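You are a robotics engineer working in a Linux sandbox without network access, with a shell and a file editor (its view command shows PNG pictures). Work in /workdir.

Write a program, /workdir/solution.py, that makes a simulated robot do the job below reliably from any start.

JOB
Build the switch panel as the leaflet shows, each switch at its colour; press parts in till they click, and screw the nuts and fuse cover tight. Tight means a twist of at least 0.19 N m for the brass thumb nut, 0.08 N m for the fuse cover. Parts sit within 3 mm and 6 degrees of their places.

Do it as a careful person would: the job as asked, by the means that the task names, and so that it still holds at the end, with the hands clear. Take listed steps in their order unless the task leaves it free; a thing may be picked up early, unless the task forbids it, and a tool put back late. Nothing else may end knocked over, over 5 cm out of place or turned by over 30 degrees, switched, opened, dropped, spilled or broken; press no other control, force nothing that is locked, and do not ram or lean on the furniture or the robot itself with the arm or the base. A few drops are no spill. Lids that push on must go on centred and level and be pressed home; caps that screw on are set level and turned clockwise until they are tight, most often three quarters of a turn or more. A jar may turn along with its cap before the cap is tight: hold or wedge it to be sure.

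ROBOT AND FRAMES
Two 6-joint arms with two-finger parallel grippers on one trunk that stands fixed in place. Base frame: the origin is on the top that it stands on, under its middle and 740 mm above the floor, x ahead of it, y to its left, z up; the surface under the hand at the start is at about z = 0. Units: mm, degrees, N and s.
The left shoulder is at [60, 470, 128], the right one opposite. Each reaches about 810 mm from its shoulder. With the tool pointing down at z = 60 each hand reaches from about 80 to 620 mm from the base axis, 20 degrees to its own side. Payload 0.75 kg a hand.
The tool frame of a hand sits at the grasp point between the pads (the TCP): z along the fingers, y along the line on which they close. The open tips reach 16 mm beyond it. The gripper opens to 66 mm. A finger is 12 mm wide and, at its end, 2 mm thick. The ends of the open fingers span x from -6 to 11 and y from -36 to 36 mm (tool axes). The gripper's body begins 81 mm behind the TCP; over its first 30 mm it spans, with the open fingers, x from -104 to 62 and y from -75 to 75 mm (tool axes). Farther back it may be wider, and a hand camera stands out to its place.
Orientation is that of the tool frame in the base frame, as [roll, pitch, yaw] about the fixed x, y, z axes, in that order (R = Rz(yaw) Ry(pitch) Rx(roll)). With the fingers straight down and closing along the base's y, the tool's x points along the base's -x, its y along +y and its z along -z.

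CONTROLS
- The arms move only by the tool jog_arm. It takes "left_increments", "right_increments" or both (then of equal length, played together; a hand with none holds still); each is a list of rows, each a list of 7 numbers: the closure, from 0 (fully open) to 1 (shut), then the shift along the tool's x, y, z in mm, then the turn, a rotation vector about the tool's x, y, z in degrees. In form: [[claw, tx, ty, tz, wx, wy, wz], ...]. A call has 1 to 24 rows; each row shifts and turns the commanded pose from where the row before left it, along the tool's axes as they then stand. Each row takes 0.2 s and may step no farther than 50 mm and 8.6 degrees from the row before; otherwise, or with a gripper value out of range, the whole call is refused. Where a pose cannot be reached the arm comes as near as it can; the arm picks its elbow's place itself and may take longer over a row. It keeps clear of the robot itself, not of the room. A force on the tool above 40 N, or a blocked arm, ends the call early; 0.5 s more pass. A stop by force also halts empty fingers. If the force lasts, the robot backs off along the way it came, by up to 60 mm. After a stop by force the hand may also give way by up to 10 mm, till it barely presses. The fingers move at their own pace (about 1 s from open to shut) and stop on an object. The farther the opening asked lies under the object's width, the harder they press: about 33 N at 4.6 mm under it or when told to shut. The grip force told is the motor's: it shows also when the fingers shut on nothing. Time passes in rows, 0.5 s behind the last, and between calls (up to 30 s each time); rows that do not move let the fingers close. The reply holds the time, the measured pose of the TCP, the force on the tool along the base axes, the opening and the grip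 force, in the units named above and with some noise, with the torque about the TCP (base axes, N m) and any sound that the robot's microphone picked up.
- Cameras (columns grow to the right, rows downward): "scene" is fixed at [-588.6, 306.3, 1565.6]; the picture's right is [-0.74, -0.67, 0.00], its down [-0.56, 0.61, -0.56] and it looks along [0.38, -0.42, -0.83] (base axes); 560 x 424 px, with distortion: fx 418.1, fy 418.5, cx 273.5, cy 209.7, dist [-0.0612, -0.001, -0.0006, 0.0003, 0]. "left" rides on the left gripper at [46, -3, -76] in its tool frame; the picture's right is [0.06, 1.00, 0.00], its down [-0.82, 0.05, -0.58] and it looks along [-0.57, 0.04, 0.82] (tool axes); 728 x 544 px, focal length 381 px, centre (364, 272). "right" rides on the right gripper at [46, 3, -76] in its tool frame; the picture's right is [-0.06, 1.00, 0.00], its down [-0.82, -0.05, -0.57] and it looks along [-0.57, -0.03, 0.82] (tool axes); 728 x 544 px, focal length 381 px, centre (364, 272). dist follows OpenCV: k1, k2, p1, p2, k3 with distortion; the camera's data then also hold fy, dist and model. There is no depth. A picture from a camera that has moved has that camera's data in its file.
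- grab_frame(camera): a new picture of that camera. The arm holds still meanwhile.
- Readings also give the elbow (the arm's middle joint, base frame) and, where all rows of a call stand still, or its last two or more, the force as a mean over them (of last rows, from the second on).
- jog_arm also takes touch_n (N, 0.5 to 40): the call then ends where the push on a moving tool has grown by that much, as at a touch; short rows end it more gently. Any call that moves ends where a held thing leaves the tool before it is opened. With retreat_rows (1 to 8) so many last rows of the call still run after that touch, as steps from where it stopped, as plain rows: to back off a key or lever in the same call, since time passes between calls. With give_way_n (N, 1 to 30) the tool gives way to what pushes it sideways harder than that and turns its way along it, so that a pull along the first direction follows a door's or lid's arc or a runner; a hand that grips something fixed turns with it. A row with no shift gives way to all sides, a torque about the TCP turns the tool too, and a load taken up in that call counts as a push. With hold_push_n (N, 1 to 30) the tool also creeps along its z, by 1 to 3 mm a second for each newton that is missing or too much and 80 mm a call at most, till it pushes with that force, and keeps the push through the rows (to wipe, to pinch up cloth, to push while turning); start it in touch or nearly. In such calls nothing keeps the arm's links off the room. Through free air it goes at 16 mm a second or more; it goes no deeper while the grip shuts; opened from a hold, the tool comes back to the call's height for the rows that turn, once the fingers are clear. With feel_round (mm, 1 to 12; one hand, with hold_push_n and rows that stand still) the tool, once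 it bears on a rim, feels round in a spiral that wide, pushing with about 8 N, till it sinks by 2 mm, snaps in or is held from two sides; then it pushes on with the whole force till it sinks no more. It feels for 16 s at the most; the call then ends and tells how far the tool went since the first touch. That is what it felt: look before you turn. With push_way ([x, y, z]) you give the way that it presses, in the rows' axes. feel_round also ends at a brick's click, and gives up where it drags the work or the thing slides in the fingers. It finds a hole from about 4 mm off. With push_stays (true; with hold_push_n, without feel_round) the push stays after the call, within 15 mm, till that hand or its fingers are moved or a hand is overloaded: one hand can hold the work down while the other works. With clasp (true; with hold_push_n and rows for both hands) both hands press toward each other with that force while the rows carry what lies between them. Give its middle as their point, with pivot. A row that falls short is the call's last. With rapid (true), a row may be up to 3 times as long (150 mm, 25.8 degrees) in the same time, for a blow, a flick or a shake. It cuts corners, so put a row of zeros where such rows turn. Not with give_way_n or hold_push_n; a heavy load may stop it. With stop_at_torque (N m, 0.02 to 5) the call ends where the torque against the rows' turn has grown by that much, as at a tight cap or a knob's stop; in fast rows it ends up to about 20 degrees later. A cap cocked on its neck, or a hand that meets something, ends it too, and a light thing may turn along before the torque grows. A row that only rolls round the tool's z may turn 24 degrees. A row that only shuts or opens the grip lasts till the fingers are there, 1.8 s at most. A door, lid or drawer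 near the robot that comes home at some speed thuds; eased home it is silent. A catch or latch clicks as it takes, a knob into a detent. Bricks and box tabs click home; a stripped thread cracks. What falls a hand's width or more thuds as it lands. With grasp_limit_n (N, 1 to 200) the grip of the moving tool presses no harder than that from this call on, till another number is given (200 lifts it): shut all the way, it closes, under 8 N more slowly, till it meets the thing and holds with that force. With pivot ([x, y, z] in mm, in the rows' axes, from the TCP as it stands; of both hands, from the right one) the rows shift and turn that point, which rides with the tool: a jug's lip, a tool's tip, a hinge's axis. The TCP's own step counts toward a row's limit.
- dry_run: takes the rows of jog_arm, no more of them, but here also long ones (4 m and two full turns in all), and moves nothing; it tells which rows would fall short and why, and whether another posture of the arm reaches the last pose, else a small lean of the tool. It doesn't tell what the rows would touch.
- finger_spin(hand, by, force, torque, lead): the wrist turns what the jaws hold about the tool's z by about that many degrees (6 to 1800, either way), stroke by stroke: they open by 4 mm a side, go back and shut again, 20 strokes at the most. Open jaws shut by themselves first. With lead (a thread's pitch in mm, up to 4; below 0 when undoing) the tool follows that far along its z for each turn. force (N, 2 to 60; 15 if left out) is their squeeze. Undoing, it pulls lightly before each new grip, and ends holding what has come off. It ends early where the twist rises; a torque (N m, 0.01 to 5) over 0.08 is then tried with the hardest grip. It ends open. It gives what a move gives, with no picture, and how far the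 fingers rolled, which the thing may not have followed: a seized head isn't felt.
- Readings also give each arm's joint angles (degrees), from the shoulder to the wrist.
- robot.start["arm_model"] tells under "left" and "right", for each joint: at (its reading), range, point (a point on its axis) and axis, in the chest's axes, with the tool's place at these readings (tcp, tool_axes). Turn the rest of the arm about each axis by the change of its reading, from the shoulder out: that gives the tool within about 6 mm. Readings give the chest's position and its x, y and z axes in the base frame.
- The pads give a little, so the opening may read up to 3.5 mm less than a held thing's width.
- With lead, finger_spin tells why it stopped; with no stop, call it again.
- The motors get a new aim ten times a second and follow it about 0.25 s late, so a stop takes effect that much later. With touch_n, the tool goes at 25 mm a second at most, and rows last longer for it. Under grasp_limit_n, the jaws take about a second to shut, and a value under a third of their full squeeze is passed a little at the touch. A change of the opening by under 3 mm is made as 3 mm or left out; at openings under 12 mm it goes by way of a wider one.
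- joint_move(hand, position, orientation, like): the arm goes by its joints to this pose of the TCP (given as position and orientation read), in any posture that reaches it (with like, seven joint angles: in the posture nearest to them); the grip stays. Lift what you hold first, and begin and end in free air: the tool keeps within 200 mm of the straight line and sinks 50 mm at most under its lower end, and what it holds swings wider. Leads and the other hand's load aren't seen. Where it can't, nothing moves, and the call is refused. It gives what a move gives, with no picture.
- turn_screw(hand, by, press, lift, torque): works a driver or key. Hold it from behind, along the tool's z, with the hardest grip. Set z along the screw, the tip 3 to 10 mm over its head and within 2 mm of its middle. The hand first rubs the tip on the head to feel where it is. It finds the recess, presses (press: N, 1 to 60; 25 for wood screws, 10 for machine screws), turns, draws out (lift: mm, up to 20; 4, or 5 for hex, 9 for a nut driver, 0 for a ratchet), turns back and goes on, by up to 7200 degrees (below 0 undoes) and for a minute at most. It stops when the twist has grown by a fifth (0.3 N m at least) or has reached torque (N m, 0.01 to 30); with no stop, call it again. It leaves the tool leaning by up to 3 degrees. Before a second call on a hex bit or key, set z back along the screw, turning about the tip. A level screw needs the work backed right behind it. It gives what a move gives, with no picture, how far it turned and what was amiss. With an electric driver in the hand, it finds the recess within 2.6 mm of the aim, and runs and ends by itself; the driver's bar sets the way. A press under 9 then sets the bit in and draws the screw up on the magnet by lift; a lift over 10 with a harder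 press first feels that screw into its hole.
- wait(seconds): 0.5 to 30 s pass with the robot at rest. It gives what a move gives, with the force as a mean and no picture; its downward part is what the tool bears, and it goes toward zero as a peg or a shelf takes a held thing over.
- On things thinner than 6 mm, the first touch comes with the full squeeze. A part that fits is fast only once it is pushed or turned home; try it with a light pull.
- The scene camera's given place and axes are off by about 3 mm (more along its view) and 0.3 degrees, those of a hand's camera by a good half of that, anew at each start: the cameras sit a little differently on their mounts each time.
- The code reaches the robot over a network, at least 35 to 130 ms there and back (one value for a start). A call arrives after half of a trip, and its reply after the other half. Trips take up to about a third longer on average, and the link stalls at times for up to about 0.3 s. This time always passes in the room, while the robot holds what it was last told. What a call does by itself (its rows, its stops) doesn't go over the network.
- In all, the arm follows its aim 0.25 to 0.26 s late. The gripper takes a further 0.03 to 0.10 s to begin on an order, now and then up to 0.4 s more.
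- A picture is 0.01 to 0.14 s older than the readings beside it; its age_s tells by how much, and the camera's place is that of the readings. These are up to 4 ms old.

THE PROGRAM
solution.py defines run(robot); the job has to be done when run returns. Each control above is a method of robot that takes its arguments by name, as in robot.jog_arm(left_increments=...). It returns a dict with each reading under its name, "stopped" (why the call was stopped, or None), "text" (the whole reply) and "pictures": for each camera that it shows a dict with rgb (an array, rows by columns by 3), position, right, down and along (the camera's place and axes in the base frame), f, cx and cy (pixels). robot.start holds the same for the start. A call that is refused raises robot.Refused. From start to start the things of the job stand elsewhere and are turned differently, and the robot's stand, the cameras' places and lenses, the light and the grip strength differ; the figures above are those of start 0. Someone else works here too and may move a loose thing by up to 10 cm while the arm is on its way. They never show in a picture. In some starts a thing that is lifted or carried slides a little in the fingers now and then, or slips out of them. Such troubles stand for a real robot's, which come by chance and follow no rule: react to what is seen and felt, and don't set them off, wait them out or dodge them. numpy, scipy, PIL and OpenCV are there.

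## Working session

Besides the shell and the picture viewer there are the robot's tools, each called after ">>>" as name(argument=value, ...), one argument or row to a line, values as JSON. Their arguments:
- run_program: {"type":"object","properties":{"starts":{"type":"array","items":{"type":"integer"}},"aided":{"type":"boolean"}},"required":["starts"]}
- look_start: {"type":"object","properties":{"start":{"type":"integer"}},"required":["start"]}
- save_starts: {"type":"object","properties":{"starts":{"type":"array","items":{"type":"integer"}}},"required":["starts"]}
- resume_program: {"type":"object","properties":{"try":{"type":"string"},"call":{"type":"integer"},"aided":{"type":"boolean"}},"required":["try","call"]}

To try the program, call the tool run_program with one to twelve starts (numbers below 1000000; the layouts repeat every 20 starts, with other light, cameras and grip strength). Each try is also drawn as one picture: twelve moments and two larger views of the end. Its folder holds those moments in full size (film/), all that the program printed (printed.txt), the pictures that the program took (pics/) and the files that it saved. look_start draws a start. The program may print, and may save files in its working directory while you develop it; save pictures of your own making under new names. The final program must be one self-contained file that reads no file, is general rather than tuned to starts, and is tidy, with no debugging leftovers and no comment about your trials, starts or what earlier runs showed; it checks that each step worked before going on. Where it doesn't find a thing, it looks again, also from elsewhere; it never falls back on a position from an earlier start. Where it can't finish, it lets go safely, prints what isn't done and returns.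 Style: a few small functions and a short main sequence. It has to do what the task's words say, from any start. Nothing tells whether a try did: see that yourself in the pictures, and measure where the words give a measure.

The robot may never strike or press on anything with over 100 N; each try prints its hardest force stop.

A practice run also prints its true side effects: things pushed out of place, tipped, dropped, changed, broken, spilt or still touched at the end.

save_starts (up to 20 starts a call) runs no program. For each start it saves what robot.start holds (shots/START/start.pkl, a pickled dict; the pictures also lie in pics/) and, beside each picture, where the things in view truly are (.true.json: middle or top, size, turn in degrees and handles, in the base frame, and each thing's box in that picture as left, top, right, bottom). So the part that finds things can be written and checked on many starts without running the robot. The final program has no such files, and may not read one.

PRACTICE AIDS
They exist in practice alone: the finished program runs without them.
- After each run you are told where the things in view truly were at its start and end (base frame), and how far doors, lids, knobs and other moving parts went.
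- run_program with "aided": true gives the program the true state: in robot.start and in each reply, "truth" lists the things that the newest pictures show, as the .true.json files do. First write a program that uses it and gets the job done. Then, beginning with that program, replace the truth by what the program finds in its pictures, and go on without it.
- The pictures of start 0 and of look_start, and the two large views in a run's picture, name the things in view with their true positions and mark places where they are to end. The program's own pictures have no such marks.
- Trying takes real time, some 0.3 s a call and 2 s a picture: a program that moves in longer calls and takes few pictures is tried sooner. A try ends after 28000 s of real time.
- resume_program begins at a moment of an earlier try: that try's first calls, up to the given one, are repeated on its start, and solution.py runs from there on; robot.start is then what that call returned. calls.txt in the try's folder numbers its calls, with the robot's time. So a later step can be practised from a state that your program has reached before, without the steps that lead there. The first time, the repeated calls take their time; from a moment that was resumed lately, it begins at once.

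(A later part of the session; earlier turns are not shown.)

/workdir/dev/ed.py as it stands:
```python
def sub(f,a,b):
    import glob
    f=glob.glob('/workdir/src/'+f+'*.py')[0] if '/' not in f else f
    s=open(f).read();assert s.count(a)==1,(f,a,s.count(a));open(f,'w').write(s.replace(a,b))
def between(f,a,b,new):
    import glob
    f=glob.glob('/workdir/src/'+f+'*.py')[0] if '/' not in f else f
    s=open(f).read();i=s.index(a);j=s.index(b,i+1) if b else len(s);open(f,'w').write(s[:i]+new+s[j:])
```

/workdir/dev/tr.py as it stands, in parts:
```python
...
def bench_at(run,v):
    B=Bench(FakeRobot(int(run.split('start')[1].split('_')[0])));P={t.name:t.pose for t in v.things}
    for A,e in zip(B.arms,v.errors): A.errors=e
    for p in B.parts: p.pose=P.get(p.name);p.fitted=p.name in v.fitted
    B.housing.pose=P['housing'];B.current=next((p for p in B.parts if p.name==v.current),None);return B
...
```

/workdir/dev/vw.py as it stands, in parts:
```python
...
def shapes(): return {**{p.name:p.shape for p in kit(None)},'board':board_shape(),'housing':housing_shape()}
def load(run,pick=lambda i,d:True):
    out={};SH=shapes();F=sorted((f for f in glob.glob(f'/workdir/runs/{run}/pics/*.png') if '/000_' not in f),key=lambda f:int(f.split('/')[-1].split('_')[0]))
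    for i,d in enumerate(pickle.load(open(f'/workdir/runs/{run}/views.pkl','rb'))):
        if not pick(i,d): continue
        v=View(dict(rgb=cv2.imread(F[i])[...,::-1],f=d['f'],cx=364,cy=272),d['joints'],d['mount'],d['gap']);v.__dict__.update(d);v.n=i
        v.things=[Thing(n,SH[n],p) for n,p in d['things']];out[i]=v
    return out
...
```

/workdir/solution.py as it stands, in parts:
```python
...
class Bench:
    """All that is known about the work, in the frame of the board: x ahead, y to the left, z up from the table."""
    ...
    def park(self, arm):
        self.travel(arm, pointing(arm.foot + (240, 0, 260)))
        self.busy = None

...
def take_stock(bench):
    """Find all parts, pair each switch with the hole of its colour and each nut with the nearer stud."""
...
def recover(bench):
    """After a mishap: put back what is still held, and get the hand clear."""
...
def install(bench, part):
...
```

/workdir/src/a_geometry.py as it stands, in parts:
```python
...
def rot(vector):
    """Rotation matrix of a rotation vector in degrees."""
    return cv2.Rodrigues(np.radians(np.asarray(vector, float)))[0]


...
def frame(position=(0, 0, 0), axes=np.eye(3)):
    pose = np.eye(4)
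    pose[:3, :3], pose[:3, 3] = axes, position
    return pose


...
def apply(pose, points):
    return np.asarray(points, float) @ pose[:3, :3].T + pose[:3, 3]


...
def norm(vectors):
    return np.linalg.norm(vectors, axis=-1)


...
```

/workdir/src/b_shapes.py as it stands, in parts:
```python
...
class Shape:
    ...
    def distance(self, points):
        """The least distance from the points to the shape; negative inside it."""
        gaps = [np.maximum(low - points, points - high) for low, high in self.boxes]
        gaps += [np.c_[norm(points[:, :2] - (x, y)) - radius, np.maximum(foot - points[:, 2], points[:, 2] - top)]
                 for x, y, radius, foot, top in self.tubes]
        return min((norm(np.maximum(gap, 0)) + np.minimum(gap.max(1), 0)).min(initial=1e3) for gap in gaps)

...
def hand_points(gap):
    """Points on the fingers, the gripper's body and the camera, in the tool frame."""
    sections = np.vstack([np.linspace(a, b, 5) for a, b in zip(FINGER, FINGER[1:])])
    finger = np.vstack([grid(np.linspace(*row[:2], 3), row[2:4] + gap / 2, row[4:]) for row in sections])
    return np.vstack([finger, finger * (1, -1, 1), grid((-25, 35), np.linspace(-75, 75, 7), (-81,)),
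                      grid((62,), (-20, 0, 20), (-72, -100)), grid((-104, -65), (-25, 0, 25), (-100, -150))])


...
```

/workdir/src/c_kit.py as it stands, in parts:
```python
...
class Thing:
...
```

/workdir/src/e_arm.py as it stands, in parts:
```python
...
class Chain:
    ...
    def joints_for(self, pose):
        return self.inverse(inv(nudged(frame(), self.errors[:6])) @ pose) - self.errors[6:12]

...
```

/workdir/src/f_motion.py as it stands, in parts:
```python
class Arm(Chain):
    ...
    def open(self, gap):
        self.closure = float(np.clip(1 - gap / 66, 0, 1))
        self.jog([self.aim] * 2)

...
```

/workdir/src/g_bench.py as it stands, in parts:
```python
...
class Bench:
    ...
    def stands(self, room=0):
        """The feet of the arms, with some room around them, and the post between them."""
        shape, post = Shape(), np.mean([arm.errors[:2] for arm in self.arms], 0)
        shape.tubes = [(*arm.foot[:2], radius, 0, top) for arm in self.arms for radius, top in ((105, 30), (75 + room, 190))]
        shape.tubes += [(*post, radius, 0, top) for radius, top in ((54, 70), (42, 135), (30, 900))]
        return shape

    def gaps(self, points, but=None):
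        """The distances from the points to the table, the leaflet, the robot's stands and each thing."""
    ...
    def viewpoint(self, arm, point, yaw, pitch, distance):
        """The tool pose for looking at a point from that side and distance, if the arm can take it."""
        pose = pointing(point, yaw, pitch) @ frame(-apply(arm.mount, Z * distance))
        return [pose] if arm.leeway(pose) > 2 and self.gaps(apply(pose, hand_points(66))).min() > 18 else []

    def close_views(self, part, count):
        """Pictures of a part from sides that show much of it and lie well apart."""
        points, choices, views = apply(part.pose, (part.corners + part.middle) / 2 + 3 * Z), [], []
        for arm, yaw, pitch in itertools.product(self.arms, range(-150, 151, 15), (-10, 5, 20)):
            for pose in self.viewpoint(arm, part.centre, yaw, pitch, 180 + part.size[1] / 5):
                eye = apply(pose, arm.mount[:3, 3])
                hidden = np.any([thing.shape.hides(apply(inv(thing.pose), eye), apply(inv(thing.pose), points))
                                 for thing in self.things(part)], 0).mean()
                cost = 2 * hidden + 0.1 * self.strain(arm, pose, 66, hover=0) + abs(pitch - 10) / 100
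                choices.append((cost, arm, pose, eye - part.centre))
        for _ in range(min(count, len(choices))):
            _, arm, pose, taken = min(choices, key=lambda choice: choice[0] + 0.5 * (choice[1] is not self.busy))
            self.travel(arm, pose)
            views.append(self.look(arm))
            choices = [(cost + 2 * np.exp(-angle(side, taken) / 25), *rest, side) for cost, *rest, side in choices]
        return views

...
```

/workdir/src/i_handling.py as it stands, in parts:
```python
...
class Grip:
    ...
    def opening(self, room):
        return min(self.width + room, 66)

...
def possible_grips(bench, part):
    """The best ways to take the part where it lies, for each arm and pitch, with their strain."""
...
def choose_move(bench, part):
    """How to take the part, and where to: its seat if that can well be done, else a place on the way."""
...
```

```bash
cd /workdir; cat dev/ed.py; python - <<'E'
exec(open('dev/ed.py').read())
sub('g_','''            for pose in self.viewpoint(arm, part.centre, yaw, pitch, 180 + part.size[1] / 5):
                eye = apply(pose, arm.mount[:3, 3])
''','''            poses = (pose for distance in (180, 230, 290)
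                     for pose in self.viewpoint(arm, part.centre, yaw, pitch, distance + part.size[1] / 5))
            for pose in itertools.islice(poses, 1):
                eye = apply(pose, arm.mount[:3, 3])
''')
sub('g_','''                choices.append((cost, arm, pose, eye - part.centre))''','''                choices.append((cost + norm(eye - part.centre) / 120, arm, pose, eye - part.centre))''')
E
cat > dev/t_68.py <<'E'
exec(open('/workdir/dev/tr.py').read())
class V: pass
def mk(run,i):
    D=pickle.load(open(f'/workdir/runs/{run}/views.pkl','rb'));v=V();v.__dict__.update(D[i]);SH=shapes();v.things=[Thing(n,SH[n],p) for n,p in D[i]['things']];return bench_at(run,v)
B=mk('019_start68',18);p=B.parts[0]
p.pose=frame((-161.2,-342.7,15.1),np.eye(3))
D=pickle.load(open('/workdir/runs/019_start68/views.pkl','rb'))
print([t for t in D[14]['truth'] if 'block' in t['name']])
print([ (i,dict(d['things']).get('terminal block') is not None) for i,d in enumerate(D)][::6])
E
python dev/t_68.py; cat dev/t_plan2.py; cat dev/t_plan.py
```

```text
def sub(f,a,b):
    import glob
    f=glob.glob('/workdir/src/'+f+'*.py')[0] if '/' not in f else f
    s=open(f).read();assert s.count(a)==1,(f,a,s.count(a));open(f,'w').write(s.replace(a,b))
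def between(f,a,b,new):
    import glob
    f=glob.glob('/workdir/src/'+f+'*.py')[0] if '/' not in f else f
    s=open(f).read();i=s.index(a);j=s.index(b,i+1) if b else len(s);open(f,'w').write(s[:i]+new+s[j:])
[{'name': 'terminal block', 'centre': [106.0, -332.0, 19.0], 'size': [26.0, 38.0, 11.0], 'yaw': -64.0, 'tilt': 42, 'foot_top_z': [-1.0, 38.0]}]
[(0, False), (6, False), (12, False), (18, False), (24, False), (30, False), (36, False), (42, False), (48, False), (54, False), (60, False), (66, False)]
# offline plans from the first stock-taking of runs: t_plan2.py RUNPREFIX...
exec(open('/workdir/dev/tr.py').read())
_sm=seating_move;S=[0]
def seating_move(*a): r=_sm(*a);S[0]=r[0];return r
for r in sorted(sum((glob.glob('/workdir/runs/'+a+'*') for a in sys.argv[1:]),[])):
    run=r.split('/')[-1];D=pickle.load(open(r+'/views.pkl','rb'));i=next(i for i,d in enumerate(D) if d['current'])
    B=bench_at(run,load(run,lambda k,d:k==i)[i]);t0=time.time();out=[]
    for p in B.parts:
        s=''
        for k in range(5):
            try: g,goal,fin=choose_move(B,p)
            except Trouble: s+='NOWAY';break
            s+='%s%d%s '%(g.arm.side[0],g.pitch,'(%.0f)'%S[0] if fin else '>%d,%d'%tuple(goal[:2,3]));p.pose=goal
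            if fin: break
        p.pose=p.seat
        if 'switch' not in p.name or '>' in s: out.append(p.name.split()[-1][:3]+':'+s.strip())
    print(run[-2:],'%.0fs'%(time.time()-t0),*out)
exec(open('/workdir/dev/tr.py').read())
def stock(run):
    f='/tmp/stock_%s.pkl'%run
    if not os.path.exists(f):
        B,V,S,b=prep(run);B.survey=lambda:(setattr(B,'surveys',B.surveys+3),S)[1];take_stock(B)
        pickle.dump(([p.pose for p in B.parts],[(a.errors,a.mount) for a in B.arms]),open(f,'wb'))
    B=Bench(FakeRobot(int(run.split('start')[1])));P,E=pickle.load(open(f,'rb'))
    for p,x in zip(B.parts,P): p.pose=x
    for A,e in zip(B.arms,E): A.errors,A.mount=e
    return B
def plan(B):
    t0=time.time();out=[]
    for p in B.parts:
        s=''
        for k in range(5):
            try: g,goal,fin=choose_move(B,p)
            except Trouble: s+='NOWAY';break
            s+='%s%d%s'%(g.arm.side[0],g.pitch,'' if fin else '>%d,%d/%d '%(*goal[:2,3],angle(goal[:3,2],Z)));p.pose=goal
            if fin: break
        p.pose=p.seat;out.append(p.name.split()[-1]+':'+s)
    return ' '.join(['%.0fs'%(time.time()-t0),*out])
if len(sys.argv)>1:
    for run in RUNS: print(run,plan(stock(run)))
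```

```bash
cd /workdir; cat > dev/t_68.py <<'E'
exec(open('/workdir/dev/tr.py').read())
class V: pass
def mk(run,i):
    D=pickle.load(open(f'/workdir/runs/{run}/views.pkl','rb'));v=V();v.__dict__.update(D[i]);SH=shapes();v.things=[Thing(n,SH[n],p) for n,p in D[i]['things']];return bench_at(run,v)
for yaw in (32,):
    B=mk('019_start68',18);p=B.parts[0]
    p.pose=frame((-161.2,-342.7,15.1),rot(Y*-43)@rot(Z*yaw));print(p.centre,np.degrees(np.arctan2(p.pose[1,0],p.pose[0,0])))
    B.travel=lambda a,P:print(' go',a.side,P[:3,3],a.joints_for(P),norm(apply(P,a.mount[:3,3])-p.centre),B.gaps(apply(P,hand_points(66))).min());B.look=lambda a:0
    t0=time.time();B.close_views(p,3);print(time.time()-t0)
    for s,g in possible_grips(B,p)[:6]: print(s,g.arm.side,g.pitch,g.width,g.arm.joints_for(p.pose@g.pose),(p.pose@g.pose)[:3,2],B.stands().distance(apply(p.pose@g.pose,hand_points(g.opening(12)))))
    g,goal,fin=choose_move(B,p);print(g.arm.side,g.pitch,goal[:3,3],fin)
E
python dev/t_68.py
```

```text
[-164.78 -342.7    18.94] 40.51061096241468
 go right [-181.66 -271.69   84.14] [ 87.2  -13.78 134.77  -4.85  67.14 161.81] 185.14000000000001 19.502118856053958
 go right [-111.73 -292.58   84.14] [  61.65  -13.91  134.81    1.53   67.22 -166.53] 185.14000000000001 18.764754614181445
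 go right [-268.52 -311.01  119.36] [119.03 -25.21 136.92  -8.97  74.08 134.42] 235.14 18.84512798591362
0.29714441299438477
2.4031140144871346 right 60 25.7 [ 71.77  -1.61 140.45   0.95  69.56  48.11] [-0.2  -0.46 -0.87] 18.475044452628566
3.2555398738596577 right -60 25.7 [  72.85   -2.49  140.95    1.5    69.9  -131.11] [-0.2  -0.46 -0.87] 18.90287822013582
3.792567589685288 right 70 25.7 [ 65.72   4.23 137.37   5.11  74.    41.68] [-0.35 -0.5  -0.79] 18.64075171643347
4.0511235575149165 right -50 25.7 [  80.16   -7.44  144.05   -3.7    65.94 -122.75] [-0.04 -0.41 -0.91] 19.0096467773038
4.8254428382602494 right -70 25.7 [  66.63    3.25  137.86    5.66   74.41 -137.68] [-0.35 -0.5  -0.79] 18.991534801737046
5.632995793302915 right 50 25.7 [ 78.89  -6.71 143.55  -4.26  65.66  56.31] [-0.04 -0.41 -0.91] 18.516471190621004
right -50 [  20. -280.   15.] False
```

```bash
cd /workdir; grep -l "left the tool" runs/*/log.txt | head; grep -h "left the tool" runs/*/log.txt | head -20; echo; cat dev/ev.py; python dev/ev.py 019 RECOVER FORCE FEEL | head -60; cat runs/019_start61/printed.txt; ls runs/019_start61
```

```text
runs/010_start15/log.txt
runs/016_start0/log.txt
runs/016_start46/log.txt
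   TEXT 282.1 ['stopped in row 7 (left hand): the held thing left the tool; the commanded pose is now the measured one']
TROUBLE the left arm stopped: stopped in row 7 (left hand): the held thing left the tool; the commanded pose is now the measured one
   TEXT 1224.00 ['stopped in row 2 (right hand): the held thing left the tool; the commanded pose is now the measured one']
  RECOVER call 667 <run_path>.Trouble: the right arm stopped: stopped in row 2 (right hand): the held thing left the tool; the commanded pose is now the measured one ['install', 'advance', 'screw', 'tighten', 'jog', 'jog']
   TEXT 1502.10 ['stopped in row 1 (right hand): the held thing left the tool; the commanded pose is now the measured one']
  RECOVER call 847 <run_path>.Trouble: the right arm stopped: stopped in row 1 (right hand): the held thing left the tool; the commanded pose is now the measured one ['install', 'advance', 'screw', 'tighten', 'jog', 'jog']
   TEXT 2014.10 ['stopped in row 2 (right hand): the held thing left the tool; the commanded pose is now the measured one']
  RECOVER call 1328 <run_path>.Trouble: the right arm stopped: stopped in row 2 (right hand): the held thing left the tool; the commanded pose is now the measured one ['install', 'advance', 'screw', 'tighten', 'jog', 'jog']
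   TEXT 2103.90 ['stopped in row 2 (right hand): the held thing left the tool; the commanded pose is now the measured one']
  RECOVER call 1404 <run_path>.Trouble: the right arm stopped: stopped in row 2 (right hand): the held thing left the tool; the commanded pose is now the measured one ['install', 'advance', 'screw', 'tighten', 'jog', 'jog']

# notable events of a run: ev.py RUNPREFIX
import sys,glob,re
for r in sorted(glob.glob('/workdir/runs/'+sys.argv[1]+'*')):
    cur=None;look=0
    for l in open(r+'/log.txt'):
        l=re.sub(r' +',' ',l).replace('[ ','[').strip();w=l.split()
        if l.startswith('=='): cur=l[3:].split(' call')[0]
        if w[0]=='look': look=w[1]
        if (w[0]=='load' and float(w[1])>2.5) or w[0] in sys.argv[2:] or 'thud' in l or 'crack' in l: print(r.split('start')[1],cur,'v'+look,l[:110].replace('<run_path>.',''))
52 left nut v67 FEEL True [-0.2 1. 4.7 0.2 0.3 0.1] [0. 1.4 3.1]
52 right nut v78 FEEL True [-0.3 -0.5 4.7 -0.3 0. -0. ] [0.3 1.1 1.2]
52 red switch v89 FEEL True [-0.9 -1. 5.5 0.1 0.1 -0.3] [1. -3.4 9.1]
52 green switch v100 FEEL True [0.2 0.3 6.4 0.4 0.3 0. ] [-0.1 -0.2 5.3]
52 blue switch v111 FEEL True [-0.1 -1.7 6.9 -0.1 -0.6 -0.3] [-0.3 -1. -0.3]
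52 knob v123 FEEL True [-2. -2.1 1.7 -0.8 0.6 0.1] [0. 1.5 0.7]
61 terminal block v24 FEEL True [-0.1 -0.9 2.1 -0.3 0.1 -0.3] [0.4 -0.1 4.6]
61 fascia v54 load 3.09 [-0.1 0.1 2. -0.3 3.1 0.1] gap 57.20
61 right nut v80 FEEL True [-0.6 -0.2 4.6 -0.2 0.2 0.2] [-0.8 1.3 2.3]
61 knob v136 FEEL True [0.2 0.1 9.8 -0.3 -1. 0.5] [-1.6 0.5 4. ]
64 terminal block v30 FEEL True [0.3 -1.2 2.1 -0.4 -0.1 -0.3] [-1.1 -0.4 4.6]
64 left nut v73 FEEL True [1.9 0.6 4.2 0.3 -0.3 0.3] [-1. 0.1 1.7]
64 green switch v106 FEEL True [0.7 1.1 5.9 0.4 0. -0.1] [-1.8 0.9 -0.6]
65 fascia v52 load 4.38 [-3.1 0.1 -2.8 -0.5 -0.3 0.1] gap 57.30
66 terminal block v21 RECOVER call 61 (array([-3.8, -339.3, 59.5]), 38.0, -0.8) Trouble: it has moved ['install', 'advanc
67 terminal block v24 FEEL False [0.2 -0.4 2.8 -0.4 -0.7 -0.2] [-2.7 -1.8 6.8]
67 right nut v78 RECOVER call 470 (array([99.9, -170.8, 56.4]), 36.0, 0.4) Trouble: it has moved ['install', 'advanc
70 knob v125 load 3.82 [-0.3 -0.2 1.8 -0.7 5.2 0.1] gap 22.70
70 fuse v148 FEEL True [0.6 -0.8 19.6 -0.5 0. 0. ] [-2.2 -0.6 1.1]
73 terminal block v24 FEEL True [-0.2 -1.3 2.2 0. 0.1 0. ] [0.8 2.7 1.6]
73 fascia v54 FEEL True [0.2 1. 9.8 0.5 0.2 -0.2] [0.2 -0.8 0. ]
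76 left nut v72 FEEL True [-0.9 0.7 3.9 0.3 0.1 -0.1] [0.2 -0.6 1.7]
79 blue switch v108 FEEL True [0.4 -1.2 7.6 0.2 -0.5 -0.6] [1.2 -3. -0.3]
79 fuse v141 FEEL False [-0.2 -0.8 24.5 -0.6 -0.8 0.4] [-0.5 0.2 3.9]
79 fuse cover v157 load 3.79 [-0.6 -0.2 1.9 -0.1 4.2 0. ] gap 20.90
The panel is built.
calls.txt
film.png
log.txt
printed.txt
solution.py
views.pkl
```

```bash
cd /workdir; python - <<'E'
exec(open('dev/ed.py').read())
between('j_','def run(robot):',None,'''def withdraw(bench):
    """Put down what is still held and take the working hand away from the panel."""
    if bench.busy:
        if bench.busy.held:
            recover(bench)
        bench.park(bench.busy)


def run(robot):
    bench = Bench(robot)
    try:
        for arm in bench.arms:
            bench.park(arm)
        take_stock(bench)
        for part in bench.parts:
            install(bench, part)
        print("The panel is built.")
    except (Stuck, Trouble, robot.Refused) as trouble:
        print(f"Stopped: {trouble}. Not done:", ", ".join(part.name for part in bench.parts if not part.fitted))
    with contextlib.suppress(Trouble, robot.Refused):
        withdraw(bench)
''')
E
./mk; python - <<'E'
import os;os.chdir('/tmp')
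exec(open('/workdir/solution.py').read());print('ok',run)
E
cp solution.py bak/sol020.py
```

```text
ok <function run at 0x7f9d26276520>
```

>>> run_program(
  starts=[100,101,102,103,104,105,106,107,108,109,110,111],
  aided=false,
)

```text
start 100: the program ran to its end; ended at 1904 s after 1115 calls; force stops 0; side effects: none; picture: runs/020_start100/film.png
truly, at the start (base frame, mm): led driver middle [214.0, 345.0, 22.0], turned 113.0 degrees; dimmer unit middle [459.0, 340.0, 41.0], turned 36.0 degrees; plywood fascia middle [420.0, 10.0, 37.0], turned -90.0 degrees; terminal block middle [510.0, -266.0, 21.0], turned 87.0 degrees; brass thumb nut middle [478.0, -138.0, 22.0], turned -167.0 degrees; brass thumb nut middle [256.0, -319.0, 22.0], turned 83.0 degrees; red snap-in switch middle [310.0, 225.0, 31.0], turned -90.0 degrees; green snap-in switch middle [310.0, 325.0, 31.0], turned -90.0 degrees; blue snap-in switch middle [310.0, 275.0, 31.0], turned -90.0 degrees; round outlet middle [260.0, -205.0, 33.0], turned -90.0 degrees; dimmer knob middle [225.0, -117.0, 23.0], turned -147.0 degrees; fuse cover middle [348.0, -337.0, 25.0], turned 17.0 degrees; panel housing middle [305.0, 10.0, 42.0], turned -90.0 degrees; switch panel board middle [370.0, 10.0, 19.0], turned -90.0 degrees; switch panel leaflet middle [652.0, 15.0, 133.0], turned -89.0 degrees
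truly, at the end (base frame, mm): plywood fascia middle [304.0, 11.0, 53.0], turned -90.0 degrees; fuse middle [304.0, -75.0, 58.0], turned -79.0 degrees; brass thumb nut middle [306.0, 141.0, 65.0], turned 178.0 degrees; brass thumb nut middle [304.0, -121.0, 65.0], turned 84.0 degrees; red snap-in switch middle [305.0, 107.0, 51.0], turned -122.0 degrees; green snap-in switch middle [305.0, 75.0, 51.0], turned -139.0 degrees; blue snap-in switch middle [305.0, 43.0, 51.0], turned -138.0 degrees; round outlet middle [304.0, -31.0, 53.0], turned -60.0 degrees; dimmer knob middle [305.0, 7.0, 68.0], turned -102.0 degrees; fuse cover middle [304.0, -75.0, 69.0], turned 46.0 degrees
LED driver: it has moved
The panel is built.

start 101: the program ran to its end; ended at 2036 s after 1187 calls; force stops 0; side effects: none; picture: runs/020_start101/film.png
truly, at the start (base frame, mm): led driver middle [103.0, 137.0, 19.0], turned 131.0 degrees; dimmer unit middle [91.0, 271.0, 34.0], turned -55.0 degrees; plywood fascia middle [320.0, 10.0, 37.0], turned -90.0 degrees; terminal block middle [365.0, -183.0, 21.0], turned -105.0 degrees; brass thumb nut middle [403.0, -232.0, 22.0], turned -101.0 degrees; brass thumb nut middle [140.0, -141.0, 22.0], turned -9.0 degrees; red snap-in switch middle [210.0, 225.0, 31.0], turned -90.0 degrees; green snap-in switch middle [210.0, 325.0, 31.0], turned -90.0 degrees; blue snap-in switch middle [210.0, 275.0, 31.0], turned -90.0 degrees; round outlet middle [160.0, -205.0, 33.0], turned -90.0 degrees; dimmer knob middle [72.0, -190.0, 8.0], turned -115.0 degrees; fuse cover middle [257.0, -216.0, 25.0], turned -178.0 degrees; switch panel board middle [270.0, 10.0, 19.0], turned -90.0 degrees; panel housing middle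 [205.0, 10.0, 42.0], turned -90.0 degrees; switch panel leaflet middle [568.0, 75.0, 133.0], turned -90.0 degrees
truly, at the end (base frame, mm): plywood fascia middle [205.0, 9.0, 53.0], turned -90.0 degrees; fuse middle [205.0, -76.0, 58.0], turned -72.0 degrees; brass thumb nut middle [205.0, -121.0, 65.0], turned -154.0 degrees; brass thumb nut middle [206.0, 141.0, 65.0], turned -1.0 degrees; red snap-in switch middle [205.0, 105.0, 51.0], turned -124.0 degrees; green snap-in switch middle [205.0, 73.0, 51.0], turned -153.0 degrees; blue snap-in switch middle [205.0, 41.0, 51.0], turned -135.0 degrees; round outlet middle [205.0, -33.0, 53.0], turned -73.0 degrees; dimmer knob middle [205.0, 6.0, 68.0], turned 26.0 degrees; fuse cover middle [205.0, -77.0, 69.0], turned -150.0 degrees
The panel is built.

start 102: the program ran to its end; ended at 1948 s after 1124 calls; force stops 0; side effects: none; picture: runs/020_start102/film.png
truly, at the start (base frame, mm): led driver middle [462.0, 271.0, 22.0], turned 5.0 degrees; dimmer unit middle [437.0, 43.0, 41.0], turned 62.0 degrees; plywood fascia middle [370.0, 10.0, 37.0], turned -90.0 degrees; terminal block middle [304.0, -256.0, 21.0], turned -118.0 degrees; brass thumb nut middle [174.0, 61.0, 22.0], turned 29.0 degrees; brass thumb nut middle [454.0, -129.0, 22.0], turned -60.0 degrees; red snap-in switch middle [260.0, 225.0, 31.0], turned -90.0 degrees; green snap-in switch middle [260.0, 325.0, 31.0], turned -90.0 degrees; blue snap-in switch middle [260.0, 275.0, 31.0], turned -90.0 degrees; round outlet middle [210.0, -205.0, 33.0], turned -90.0 degrees; dimmer knob middle [425.0, -187.0, 23.0], turned -96.0 degrees; fuse cover middle [386.0, -385.0, 11.0], turned 143.0 degrees;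 panel housing middle [255.0, 10.0, 42.0], turned -90.0 degrees; switch panel board middle [320.0, 10.0, 19.0], turned -90.0 degrees; switch panel leaflet middle [620.0, 6.0, 133.0], turned -91.0 degrees
truly, at the end (base frame, mm): dimmer unit middle [254.0, 5.0, 47.0], turned 90.0 degrees; plywood fascia middle [254.0, 9.0, 53.0], turned -90.0 degrees; terminal block middle [254.0, -55.0, 27.0], turned -90.0 degrees; brass thumb nut middle [255.0, 140.0, 65.0], turned 40.0 degrees; brass thumb nut middle [254.0, -122.0, 65.0], turned -107.0 degrees; red snap-in switch middle [254.0, 105.0, 51.0], turned -123.0 degrees; green snap-in switch middle [254.0, 73.0, 51.0], turned -135.0 degrees; blue snap-in switch middle [254.0, 41.0, 51.0], turned -134.0 degrees; round outlet middle [254.0, -33.0, 53.0], turned -74.0 degrees; dimmer knob middle [254.0, 5.0, 68.0], turned -67.0 degrees; fuse cover middle [254.0, -77.0, 69.0], turned 121.0 degrees
terminal block: it has moved
The panel is built.

start 103: the program ran to its end; ended at 1984 s after 1131 calls; force stops 0; side effects: none; picture: runs/020_start103/film.png
truly, at the start (base frame, mm): led driver middle [197.0, 355.0, 22.0], turned 36.0 degrees; dimmer unit middle [437.0, 31.0, 41.0], turned -97.0 degrees; plywood fascia middle [370.0, 10.0, 37.0], turned -90.0 degrees; terminal block middle [290.0, -342.0, 21.0], turned -21.0 degrees; brass thumb nut middle [391.0, -319.0, 22.0], turned 7.0 degrees; brass thumb nut middle [441.0, -320.0, 22.0], turned 83.0 degrees; red snap-in switch middle [260.0, 225.0, 31.0], turned -90.0 degrees; green snap-in switch middle [260.0, 325.0, 31.0], turned -90.0 degrees; blue snap-in switch middle [260.0, 275.0, 31.0], turned -90.0 degrees; dimmer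 knob middle [129.0, -121.0, 8.0], turned -135.0 degrees; fuse cover middle [408.0, -177.0, 25.0], turned -18.0 degrees; panel housing middle [255.0, 10.0, 42.0], turned -90.0 degrees; switch panel board middle [320.0, 10.0, 19.0], turned -90.0 degrees; switch panel leaflet middle [603.0, 17.0, 133.0], turned -94.0 degrees
truly, at the end (base frame, mm): plywood fascia middle [254.0, 10.0, 53.0], turned -90.0 degrees; brass thumb nut middle [255.0, 141.0, 65.0], turned -4.0 degrees; brass thumb nut middle [254.0, -121.0, 65.0], turned 67.0 degrees; red snap-in switch middle [255.0, 106.0, 51.0], turned -134.0 degrees; green snap-in switch middle [255.0, 74.0, 51.0], turned -134.0 degrees; blue snap-in switch middle [254.0, 42.0, 51.0], turned -136.0 degrees; round outlet middle [254.0, -32.0, 53.0], turned -74.0 degrees; dimmer knob middle [255.0, 5.0, 68.0], turned -31.0 degrees; fuse cover middle [254.0, -76.0, 69.0], turned 11.0 degrees
The panel is built.

start 104: the program ran to its end; ended at 1924 s after 1118 calls; force stops 0; side effects: none; picture: runs/020_start104/film.png
truly, at the start (base frame, mm): led driver middle [485.0, 76.0, 22.0], turned -86.0 degrees; dimmer unit middle [235.0, 73.0, 41.0], turned 164.0 degrees; plywood fascia middle [420.0, 10.0, 37.0], turned -90.0 degrees; fuse middle [260.0, -258.0, 35.0], turned -90.0 degrees; terminal block middle [196.0, -345.0, 14.0], turned -89.0 degrees; brass thumb nut middle [490.0, -308.0, 22.0], turned 58.0 degrees; brass thumb nut middle [382.0, -185.0, 22.0], turned 35.0 degrees; red snap-in switch middle [310.0, 225.0, 31.0], turned -90.0 degrees; green snap-in switch middle [310.0, 325.0, 31.0], turned -90.0 degrees; blue snap-in switch middle [310.0, 275.0, 31.0], turned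 -90.0 degrees; round outlet middle [260.0, -205.0, 33.0], turned -90.0 degrees; dimmer knob middle [238.0, -45.0, 23.0], turned -76.0 degrees; fuse cover middle [196.0, -227.0, 10.0], turned 53.0 degrees; panel housing middle [305.0, 10.0, 42.0], turned -90.0 degrees; switch panel board middle [370.0, 10.0, 19.0], turned -90.0 degrees; switch panel leaflet middle [673.0, -53.0, 133.0], turned -91.0 degrees
truly, at the end (base frame, mm): dimmer unit middle [304.0, 6.0, 47.0], turned -90.0 degrees; plywood fascia middle [304.0, 11.0, 53.0], turned -90.0 degrees; brass thumb nut middle [305.0, -121.0, 65.0], turned 40.0 degrees; brass thumb nut middle [305.0, 141.0, 65.0], turned -62.0 degrees; red snap-in switch middle [305.0, 107.0, 51.0], turned -133.0 degrees; green snap-in switch middle [305.0, 75.0, 51.0], turned -136.0 degrees; blue snap-in switch middle [304.0, 43.0, 51.0], turned -148.0 degrees; round outlet middle [304.0, -31.0, 53.0], turned -74.0 degrees; dimmer knob middle [304.0, 6.0, 68.0], turned -1.0 degrees; fuse cover middle [304.0, -75.0, 69.0], turned 112.0 degrees
The panel is built.

start 105: the program ran to its end; ended at 1931 s after 1155 calls; force stops 0; side effects: none; picture: runs/020_start105/film.png
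truly, at the start (base frame, mm): led driver middle [221.0, 97.0, 22.0], turned -173.0 degrees; dimmer unit middle [373.0, 342.0, 41.0], turned -168.0 degrees; plywood fascia middle [420.0, 10.0, 37.0], turned -90.0 degrees; fuse middle [260.0, -258.0, 35.0], turned -90.0 degrees; terminal block middle [232.0, -340.0, 21.0], turned -76.0 degrees; brass thumb nut middle [481.0, -74.0, 22.0], turned 80.0 degrees; brass thumb nut middle [282.0, -159.0, 22.0], turned 174.0 degrees; red snap-in switch middle [310.0, 225.0, 31.0], turned -90.0 degrees; green snap-in switch middle [310.0, 325.0, 31.0], turned -90.0 degrees; blue snap-in switch middle [310.0, 275.0, 31.0], turned -90.0 degrees; round outlet middle [260.0, -205.0, 33.0], turned -90.0 degrees; dimmer knob middle [321.0, -245.0, 23.0], turned 23.0 degrees; fuse cover middle [464.0, -251.0, 25.0], turned -79.0 degrees; panel housing middle [305.0, 10.0, 42.0], turned -90.0 degrees; switch panel board middle [370.0, 10.0, 19.0], turned -90.0 degrees; switch panel leaflet middle [656.0, -63.0, 133.0], turned -87.0 degrees
truly, at the end (base frame, mm): dimmer unit middle [304.0, 5.0, 47.0], turned -90.0 degrees; plywood fascia middle [305.0, 9.0, 53.0], turned -90.0 degrees; terminal block middle [305.0, -54.0, 27.0], turned -90.0 degrees; brass thumb nut middle [306.0, 141.0, 65.0], turned 26.0 degrees; brass thumb nut middle [304.0, -121.0, 65.0], turned 146.0 degrees; red snap-in switch middle [305.0, 105.0, 51.0], turned -124.0 degrees; green snap-in switch middle [305.0, 73.0, 51.0], turned -123.0 degrees; blue snap-in switch middle [305.0, 41.0, 51.0], turned -137.0 degrees; round outlet middle [305.0, -33.0, 53.0], turned -74.0 degrees; dimmer knob middle [304.0, 5.0, 68.0], turned 53.0 degrees; fuse cover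 middle [305.0, -77.0, 69.0], turned -47.0 degrees
left nut: it has moved
The panel is built.

start 106: the program ran to its end; ended at 2015 s after 1155 calls; force stops 0; side effects: none; picture: runs/020_start106/film.png
truly, at the start (base frame, mm): led driver middle [486.0, 275.0, 22.0], turned 161.0 degrees; dimmer unit middle [295.0, 342.0, 31.0], turned -180.0 degrees; plywood fascia middle [420.0, -40.0, 37.0], turned -90.0 degrees; fuse middle [260.0, -308.0, 35.0], turned -90.0 degrees; terminal block middle [366.0, -382.0, 21.0], turned 1.0 degrees; brass thumb nut middle [281.0, -409.0, 10.0], turned 121.0 degrees; brass thumb nut middle [176.0, -224.0, 7.0], turned 0.0 degrees; red snap-in switch middle [310.0, 175.0, 31.0], turned -90.0 degrees; green snap-in switch middle [310.0, 275.0, 31.0], turned -90.0 degrees; blue snap-in switch middle [310.0, 225.0, 31.0], turned -90.0 degrees; round outlet middle [260.0, -255.0, 33.0], turned -90.0 degrees; dimmer knob middle [498.0, -230.0, 23.0], turned 97.0 degrees; fuse cover middle [216.0, -317.0, 25.0], turned 101.0 degrees; panel housing middle [305.0, -40.0, 42.0], turned -90.0 degrees; switch panel board middle [370.0, -40.0, 19.0], turned -90.0 degrees; switch panel leaflet middle [661.0, -104.0, 133.0], turned -92.0 degrees
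truly, at the end (base frame, mm): dimmer unit middle [306.0, -44.0, 47.0], turned 90.0 degrees; plywood fascia middle [305.0, -40.0, 53.0], turned -90.0 degrees; terminal block middle [305.0, -104.0, 27.0], turned -90.0 degrees; brass thumb nut middle [304.0, -171.0, 65.0], turned -131.0 degrees; brass thumb nut middle [306.0, 91.0, 65.0], turned 149.0 degrees; red snap-in switch middle [305.0, 56.0, 51.0], turned -121.0 degrees; green snap-in switch middle [305.0, 24.0, 51.0], turned -134.0 degrees; blue snap-in switch middle [305.0, -8.0, 51.0], turned -129.0 degrees; round outlet middle [305.0, -82.0, 53.0], turned -60.0 degrees; dimmer knob middle [306.0, -44.0, 68.0], turned 101.0 degrees; fuse cover middle [305.0, -126.0, 69.0], turned 131.0 degrees
The panel is built.

start 107: the program ran to its end; ended at 2106 s after 1238 calls; force stops 0; side effects: none; picture: runs/020_start107/film.png
truly, at the start (base frame, mm): led driver middle [471.0, 217.0, 22.0], turned -45.0 degrees; dimmer unit middle [374.0, 310.0, 41.0], turned -88.0 degrees; plywood fascia middle [420.0, -40.0, 37.0], turned -90.0 degrees; terminal block middle [347.0, -360.0, 21.0], turned 84.0 degrees; brass thumb nut middle [513.0, -161.0, 22.0], turned 2.0 degrees; brass thumb nut middle [491.0, -233.0, 22.0], turned 39.0 degrees; red snap-in switch middle [310.0, 175.0, 31.0], turned -90.0 degrees; green snap-in switch middle [310.0, 275.0, 31.0], turned -90.0 degrees; blue snap-in switch middle [310.0, 225.0, 31.0], turned -90.0 degrees; round outlet middle [260.0, -255.0, 33.0], turned -90.0 degrees; dimmer knob middle [475.0, -60.0, 23.0], turned 9.0 degrees; fuse cover middle [240.0, -378.0, 25.0], turned -34.0 degrees; panel housing middle [305.0, -40.0, 42.0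], turned -90.0 degrees; switch panel board middle [370.0, -40.0, 19.0], turned -90.0 degrees; switch panel leaflet middle [658.0, -69.0, 133.0], turned -91.0 degrees
truly, at the end (base frame, mm): plywood fascia middle [305.0, -41.0, 53.0], turned -90.0 degrees; brass thumb nut middle [305.0, 90.0, 65.0], turned -104.0 degrees; brass thumb nut middle [305.0, -172.0, 65.0], turned -4.0 degrees; red snap-in switch middle [304.0, 55.0, 51.0], turned -123.0 degrees; green snap-in switch middle [304.0, 23.0, 51.0], turned -134.0 degrees; blue snap-in switch middle [304.0, -9.0, 51.0], turned -136.0 degrees; round outlet middle [305.0, -83.0, 53.0], turned -58.0 degrees; dimmer knob middle [304.0, -45.0, 68.0], turned 24.0 degrees; fuse cover middle [305.0, -127.0, 69.0], turned -4.0 degrees
fuse: it does not go in
The panel is built.

start 108: the program ran to its end; ended at 1844 s after 1084 calls; force stops 0; side effects: none; picture: runs/020_start108/film.png
truly, at the start (base frame, mm): led driver middle [331.0, 337.0, 22.0], turned -80.0 degrees; dimmer unit middle [395.0, 238.0, 41.0], turned -127.0 degrees; plywood fascia middle [320.0, 10.0, 37.0], turned -90.0 degrees; terminal block middle [106.0, -332.0, 19.0], turned -64.0 degrees; brass thumb nut middle [116.0, -3.0, 22.0], turned -30.0 degrees; red snap-in switch middle [210.0, 225.0, 31.0], turned -90.0 degrees; green snap-in switch middle [210.0, 325.0, 31.0], turned -90.0 degrees; blue snap-in switch middle [210.0, 275.0, 31.0], turned -90.0 degrees; round outlet middle [160.0, -205.0, 33.0], turned -90.0 degrees; dimmer knob middle [358.0, -257.0, 23.0], turned 38.0 degrees; fuse cover middle [368.0, -170.0, 25.0], turned -148.0 degrees; panel housing middle [205.0, 10.0, 42.0],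 turned -90.0 degrees; switch panel board middle [270.0, 10.0, 19.0], turned -90.0 degrees; switch panel leaflet middle [557.0, 44.0, 133.0], turned -91.0 degrees
truly, at the end (base frame, mm): dimmer unit middle [205.0, 5.0, 47.0], turned -90.0 degrees; plywood fascia middle [205.0, 10.0, 53.0], turned -90.0 degrees; terminal block middle [205.0, -54.0, 27.0], turned -90.0 degrees; brass thumb nut middle [206.0, 141.0, 65.0], turned -31.0 degrees; brass thumb nut middle [204.0, -121.0, 65.0], turned -14.0 degrees; red snap-in switch middle [205.0, 106.0, 51.0], turned -123.0 degrees; green snap-in switch middle [205.0, 74.0, 51.0], turned -135.0 degrees; blue snap-in switch middle [205.0, 42.0, 51.0], turned -136.0 degrees; round outlet middle [204.0, -32.0, 53.0], turned -77.0 degrees; dimmer knob middle [205.0, 5.0, 68.0], turned 84.0 degrees; fuse cover middle [204.0, -76.0, 69.0], turned -119.0 degrees
The panel is built.

start 109: the program ran to its end; ended at 1984 s after 1115 calls; force stops 0; side effects: none; picture: runs/020_start109/film.png
truly, at the start (base frame, mm): led driver middle [138.0, 318.0, 22.0], turned -60.0 degrees; dimmer unit middle [406.0, 181.0, 41.0], turned 150.0 degrees; plywood fascia middle [320.0, 10.0, 37.0], turned -90.0 degrees; terminal block middle [133.0, 43.0, 21.0], turned 113.0 degrees; brass thumb nut middle [333.0, -319.0, 22.0], turned -72.0 degrees; brass thumb nut middle [97.0, -275.0, 7.0], turned 165.0 degrees; red snap-in switch middle [210.0, 225.0, 31.0], turned -90.0 degrees; green snap-in switch middle [210.0, 325.0, 31.0], turned -90.0 degrees; blue snap-in switch middle [210.0, 275.0, 31.0], turned -90.0 degrees; round outlet middle [160.0, -205.0, 33.0], turned -90.0 degrees; dimmer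 knob middle [118.0, -95.0, 23.0], turned -52.0 degrees; fuse cover middle [144.0, -293.0, 25.0], turned 115.0 degrees; panel housing middle [205.0, 10.0, 42.0], turned -90.0 degrees; switch panel board middle [270.0, 10.0, 19.0], turned -90.0 degrees; switch panel leaflet middle [551.0, 38.0, 133.0], turned -92.0 degrees
truly, at the end (base frame, mm): plywood fascia middle [205.0, 9.0, 53.0], turned -90.0 degrees; fuse middle [204.0, -76.0, 58.0], turned -75.0 degrees; terminal block middle [205.0, -54.0, 27.0], turned 90.0 degrees; brass thumb nut middle [204.0, -121.0, 65.0], turned -61.0 degrees; brass thumb nut middle [206.0, 141.0, 65.0], turned 31.0 degrees; red snap-in switch middle [205.0, 105.0, 51.0], turned -125.0 degrees; green snap-in switch middle [205.0, 73.0, 51.0], turned -134.0 degrees; blue snap-in switch middle [205.0, 41.0, 51.0], turned -135.0 degrees; round outlet middle [204.0, -33.0, 53.0], turned -72.0 degrees; dimmer knob middle [205.0, 6.0, 68.0], turned -69.0 degrees; fuse cover middle [204.0, -77.0, 69.0], turned 129.0 degrees
The panel is built.

start 110: the program ran to its end; ended at 1875 s after 1101 calls; force stops 0; side effects: none; picture: runs/020_start110/film.png
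truly, at the start (base frame, mm): led driver middle [478.0, 265.0, 22.0], turned -164.0 degrees; dimmer unit middle [391.0, 235.0, 41.0], turned 97.0 degrees; plywood fascia middle [420.0, -40.0, 37.0], turned -90.0 degrees; fuse middle [260.0, -308.0, 35.0], turned -90.0 degrees; terminal block middle [205.0, -152.0, 18.0], turned 120.0 degrees; brass thumb nut middle [506.0, -54.0, 22.0], turned 44.0 degrees; brass thumb nut middle [212.0, -303.0, 22.0], turned 159.0 degrees; red snap-in switch middle [310.0, 175.0, 31.0], turned -90.0 degrees; green snap-in switch middle [310.0, 275.0, 31.0], turned -90.0 degrees; blue snap-in switch middle [310.0, 225.0, 31.0], turned -90.0 degrees; round outlet middle [260.0, -255.0, 33.0], turned -90.0 degrees; dimmer knob middle [326.0, -343.0, 23.0], turned 22.0 degrees; fuse cover middle [302.0, -251.0, 25.0], turned -93.0 degrees; panel housing middle [305.0, -40.0, 42.0], turned -90.0 degrees; switch panel board middle [370.0, -40.0, 19.0], turned -90.0 degrees; switch panel leaflet middle [668.0, 8.0, 133.0], turned -87.0 degrees
truly, at the end (base frame, mm): dimmer unit middle [306.0, -44.0, 47.0], turned 90.0 degrees; plywood fascia middle [305.0, -39.0, 53.0], turned -90.0 degrees; terminal block middle [305.0, -104.0, 27.0], turned -90.0 degrees; brass thumb nut middle [306.0, 91.0, 65.0], turned 133.0 degrees; brass thumb nut middle [304.0, -171.0, 65.0], turned 158.0 degrees; red snap-in switch middle [306.0, 57.0, 51.0], turned -123.0 degrees; green snap-in switch middle [306.0, 25.0, 51.0], turned -135.0 degrees; blue snap-in switch middle [305.0, -7.0, 51.0], turned -139.0 degrees; round outlet middle [305.0, -81.0, 53.0], turned -59.0 degrees; dimmer knob middle [306.0, -44.0, 68.0], turned 65.0 degrees; fuse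 cover middle [305.0, -125.0, 69.0], turned -48.0 degrees
The panel is built.

start 111: the program ran to its end; ended at 2026 s after 1160 calls; force stops 0; side effects: none; picture: runs/020_start111/film.png
truly, at the start (base frame, mm): led driver middle [105.0, 259.0, 20.0], turned -131.0 degrees; dimmer unit middle [370.0, 369.0, 41.0], turned 91.0 degrees; plywood fascia middle [320.0, 10.0, 37.0], turned -90.0 degrees; terminal block middle [91.0, -238.0, 6.0], turned -170.0 degrees; brass thumb nut middle [404.0, -148.0, 22.0], turned -49.0 degrees; brass thumb nut middle [374.0, -311.0, 22.0], turned -13.0 degrees; red snap-in switch middle [210.0, 225.0, 31.0], turned -90.0 degrees; green snap-in switch middle [210.0, 325.0, 31.0], turned -90.0 degrees; blue snap-in switch middle [210.0, 275.0, 31.0], turned -90.0 degrees; round outlet middle [160.0, -205.0, 33.0], turned -90.0 degrees; dimmer knob middle [344.0, -218.0, 23.0], turned -19.0 degrees; fuse cover middle [61.0, -132.0, 10.0], turned 34.0 degrees; switch panel board middle [270.0, 10.0, 19.0], turned -90.0 degrees; panel housing middle [205.0, 10.0, 42.0], turned -90.0 degrees; switch panel leaflet middle [560.0, -10.0, 133.0], turned -87.0 degrees
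truly, at the end (base frame, mm): dimmer unit middle [205.0, 6.0, 47.0], turned 90.0 degrees; plywood fascia middle [205.0, 10.0, 53.0], turned -90.0 degrees; terminal block middle [205.0, -54.0, 27.0], turned -90.0 degrees; brass thumb nut middle [206.0, 141.0, 65.0], turned -54.0 degrees; red snap-in switch middle [206.0, 106.0, 51.0], turned -123.0 degrees; green snap-in switch middle [206.0, 74.0, 51.0], turned -136.0 degrees; blue snap-in switch middle [205.0, 42.0, 51.0], turned -136.0 degrees; round outlet middle [205.0, -32.0, 53.0], turned -81.0 degrees; dimmer knob middle [205.0, 6.0, 68.0], turned 10.0 degrees; fuse cover middle [205.0, -76.0, 69.0], turned 145.0 degrees
The panel is built.
```

```bash
cd /workdir; python dev/ev.py 020 RECOVER FORCE | cut -c1-170; echo; cat dev/tw.py; python dev/tw.py 020 24 | cut -c1-200; for r in runs/020*; do echo $r snaps $(grep -c "snap" $r/log.txt) other: $(grep TEXT $r/log.txt | grep -v "snap\|torque" | cut -c1-100| head -3); done
```

```text
100 LED driver v41 RECOVER call 197 (array([-153.9, 336.4, 59.3]), 61.9, 1.7) Trouble: it has moved ['install', 'advan
101 terminal block v26 FORCE ['press', 'lower'] call 111 [-65.1 -60.7 48.6] [-0.4 -2.6 14.4]
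101 right nut v79 load 4.93 [0.9 0.1 3.8 0. 3.3 -0. ] gap 22.40
101 fuse cover v166 load 2.79 [-0.3 -0. 2.5 0.2 0.6 -0. ] gap 20.80
102 terminal block v21 RECOVER call 67 (array([-12.4, -267.7, 58.6]), 38.0, -0.2) Trouble: it has moved ['install', 'advan
105 terminal block v23 load 4.20 [-0.1 -0.2 3.6 -0.1 1.7 0.5] gap 25.20
105 left nut v63 RECOVER call 344 (array([82.3, 41.5, 82.4]), 36.0, -1.4) Trouble: it has moved ['install', 'advance
107 fuse v150 RECOVER call 1059 (array([-60.7, -85.6, 111. ]), 5.0, 0.0) Trouble: it does not go in ['install', '
107 fuse v151 FORCE ['set_down', 'lower'] call 1067 [-108.2 -266.6 53. ] [-3.5 -2.7 13.6]
109 red switch v93 load 3.20 [-1.1 0.3 2.3 -0.3 -2.6 -0. ] gap 21.20
110 terminal block v24 load 3.58 [0.6 0.1 3.2 -0. -0.9 0.1] gap 24.90
111 terminal block v22 FORCE ['set_down', 'lower'] call 78 [-22.3 -277.5 37.4] [0.5 -2.3 15.7]
111 right nut v84 FORCE ['insert', 'lower'] call 510 [-64.8 -128.9 80.3] [-1.3 -4.1 13.5]

import sys,glob,re
for r in sorted(glob.glob('/workdir/runs/'+sys.argv[1]+'*')):
    out={};cur=None
    for l in open(r+'/log.txt'):
        if l.startswith('=='): cur=l[3:].split(' call')[0]
        if l.startswith('    tw'): w=l.split();out.setdefault(cur,[]).append((int(w[1]),int(round(100*float(w[2])))))
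    for k,v in out.items():
        i=next((i for i,(a,t) in enumerate(v) if -45<a<-30 and i+1<len(v) and 0<=v[i+1][0]-a<6),len(v))
        print(r[-2:],k[:6],' '.join(str(t) for a,t in v[max(i-3,0):i]),'|',' '.join(str(t) for a,t in v[i:i+int(sys.argv[2])]))
00 left n 4 5 -17 | 25 27 28 25 27 23 19 18
00 right  8 4 -10 | 11 17 17 16 17 22 22 26 30 32 36
00 fuse c 4 5 -17 | 15 16 20 15 17 17 12 19 18 17 21 32
01 left n 5 3 -15 | 16 23 13 22 27 29 29 31 36 35
01 right  9 7 -15 | 22 21 18 16 12 9 16 24 28 32 29 32 35 36
01 fuse c 1 2 -15 | 14 18 16 18 16 15 18 21 14 34
02 left n 5 3 -12 | 16 21 22 24 22 33 33 32
02 right  4 7 -19 | 19 24 29 33 30 34
02 fuse c 2 4 -19 | 19 18 19 18 21 18 17 32
03 left n 4 5 -8 | 19 16 11 5 12 19 17 22 25 29 32 32 32 29 34 33 34
03 right  7 1 -13 | 19 21 22 25 26 27 24 30 33 29 31 2
03 fuse c 2 3 -17 | 17 19 20 18 18 13 14 15 11 19 19 21 21 19 17 20 25 25
04 left n 4 5 -11 | 27 23 26 23 13 13 9 8 16 25 30 23 34 36 41
04 right  1 8 -20 | 23 24 25 28 31 28 26 26 23 21 17
04 fuse c 4 2 -17 | 19 13 18 19 20 20 21 18 22 17 23 26
05 left n 5 5 -11 | 12 12 8 10 17 20 19 21 22 27 32 30 28 28 27 22 15
05 right  9 8 -14 | 15 22 17 21 20 21 26 29 27 32 27 27 23 9
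05 fuse c 3 6 -19 | 15 15 18 19 19 17 19 18 18 30
06 left n 8 5 -11 | 7 10 13 19 18 21 23 26 28 28 36 37
06 right  6 6 -15 | 11 15 17 20 23 24 28 28 28 36 29 32
06 fuse c 3 8 -17 | 17 20 18 17 20 20 16 29
07 left n 6 6 -16 | 18 22 25 26 36 39
07 right  4 5 -19 | 18 19 24 28 31 30 34 33
07 fuse c 3 4 -18 | 15 17 16 18 21 20 17 21 17 20 25 21
08 left n 5 8 -15 | 11 13 14 22 21 27 30 32 34 16
08 right  3 6 -15 | 18 22 24 30 30 22 33 28 33 35 12
08 fuse c 1 6 -17 | 10 21 23 24
09 left n 8 5 -11 | 12 16 18 18 19 27 28 28 34 33 30
09 right  3 7 -17 | 29 35 33
09 fuse c 9 9 -13 | 16 19 23 19 21 19 17 21 27
10 left n 6 6 -13 | 13 16 20 21 24 30 29 32 31 30 13
10 right  6 5 -12 | 21 27 32 32 39
10 fuse c 4 5 -21 | 19 20 20 18 21 23 27
11 left n 8 5 -18 | 16 24 23 28 24 30 29 32 29 32 9
11 right  8 8 -9 | 13 5 13 15 13 21 26 24 25 29 30 32 28 34 33 21
11 fuse c 5 3 -13 | 15 14 13 18 17 17 14 17 12 19 13 19 26 29
runs/020_start100 snaps 6 other:
runs/020_start101 snaps 6 other:
runs/020_start102 snaps 6 other:
runs/020_start103 snaps 6 other:
runs/020_start104 snaps 6 other:
runs/020_start105 snaps 6 other:
runs/020_start106 snaps 6 other:
runs/020_start107 snaps 6 other:
runs/020_start108 snaps 6 other:
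runs/020_start109 snaps 6 other:
runs/020_start110 snaps 6 other:
runs/020_start111 snaps 6 other:
```

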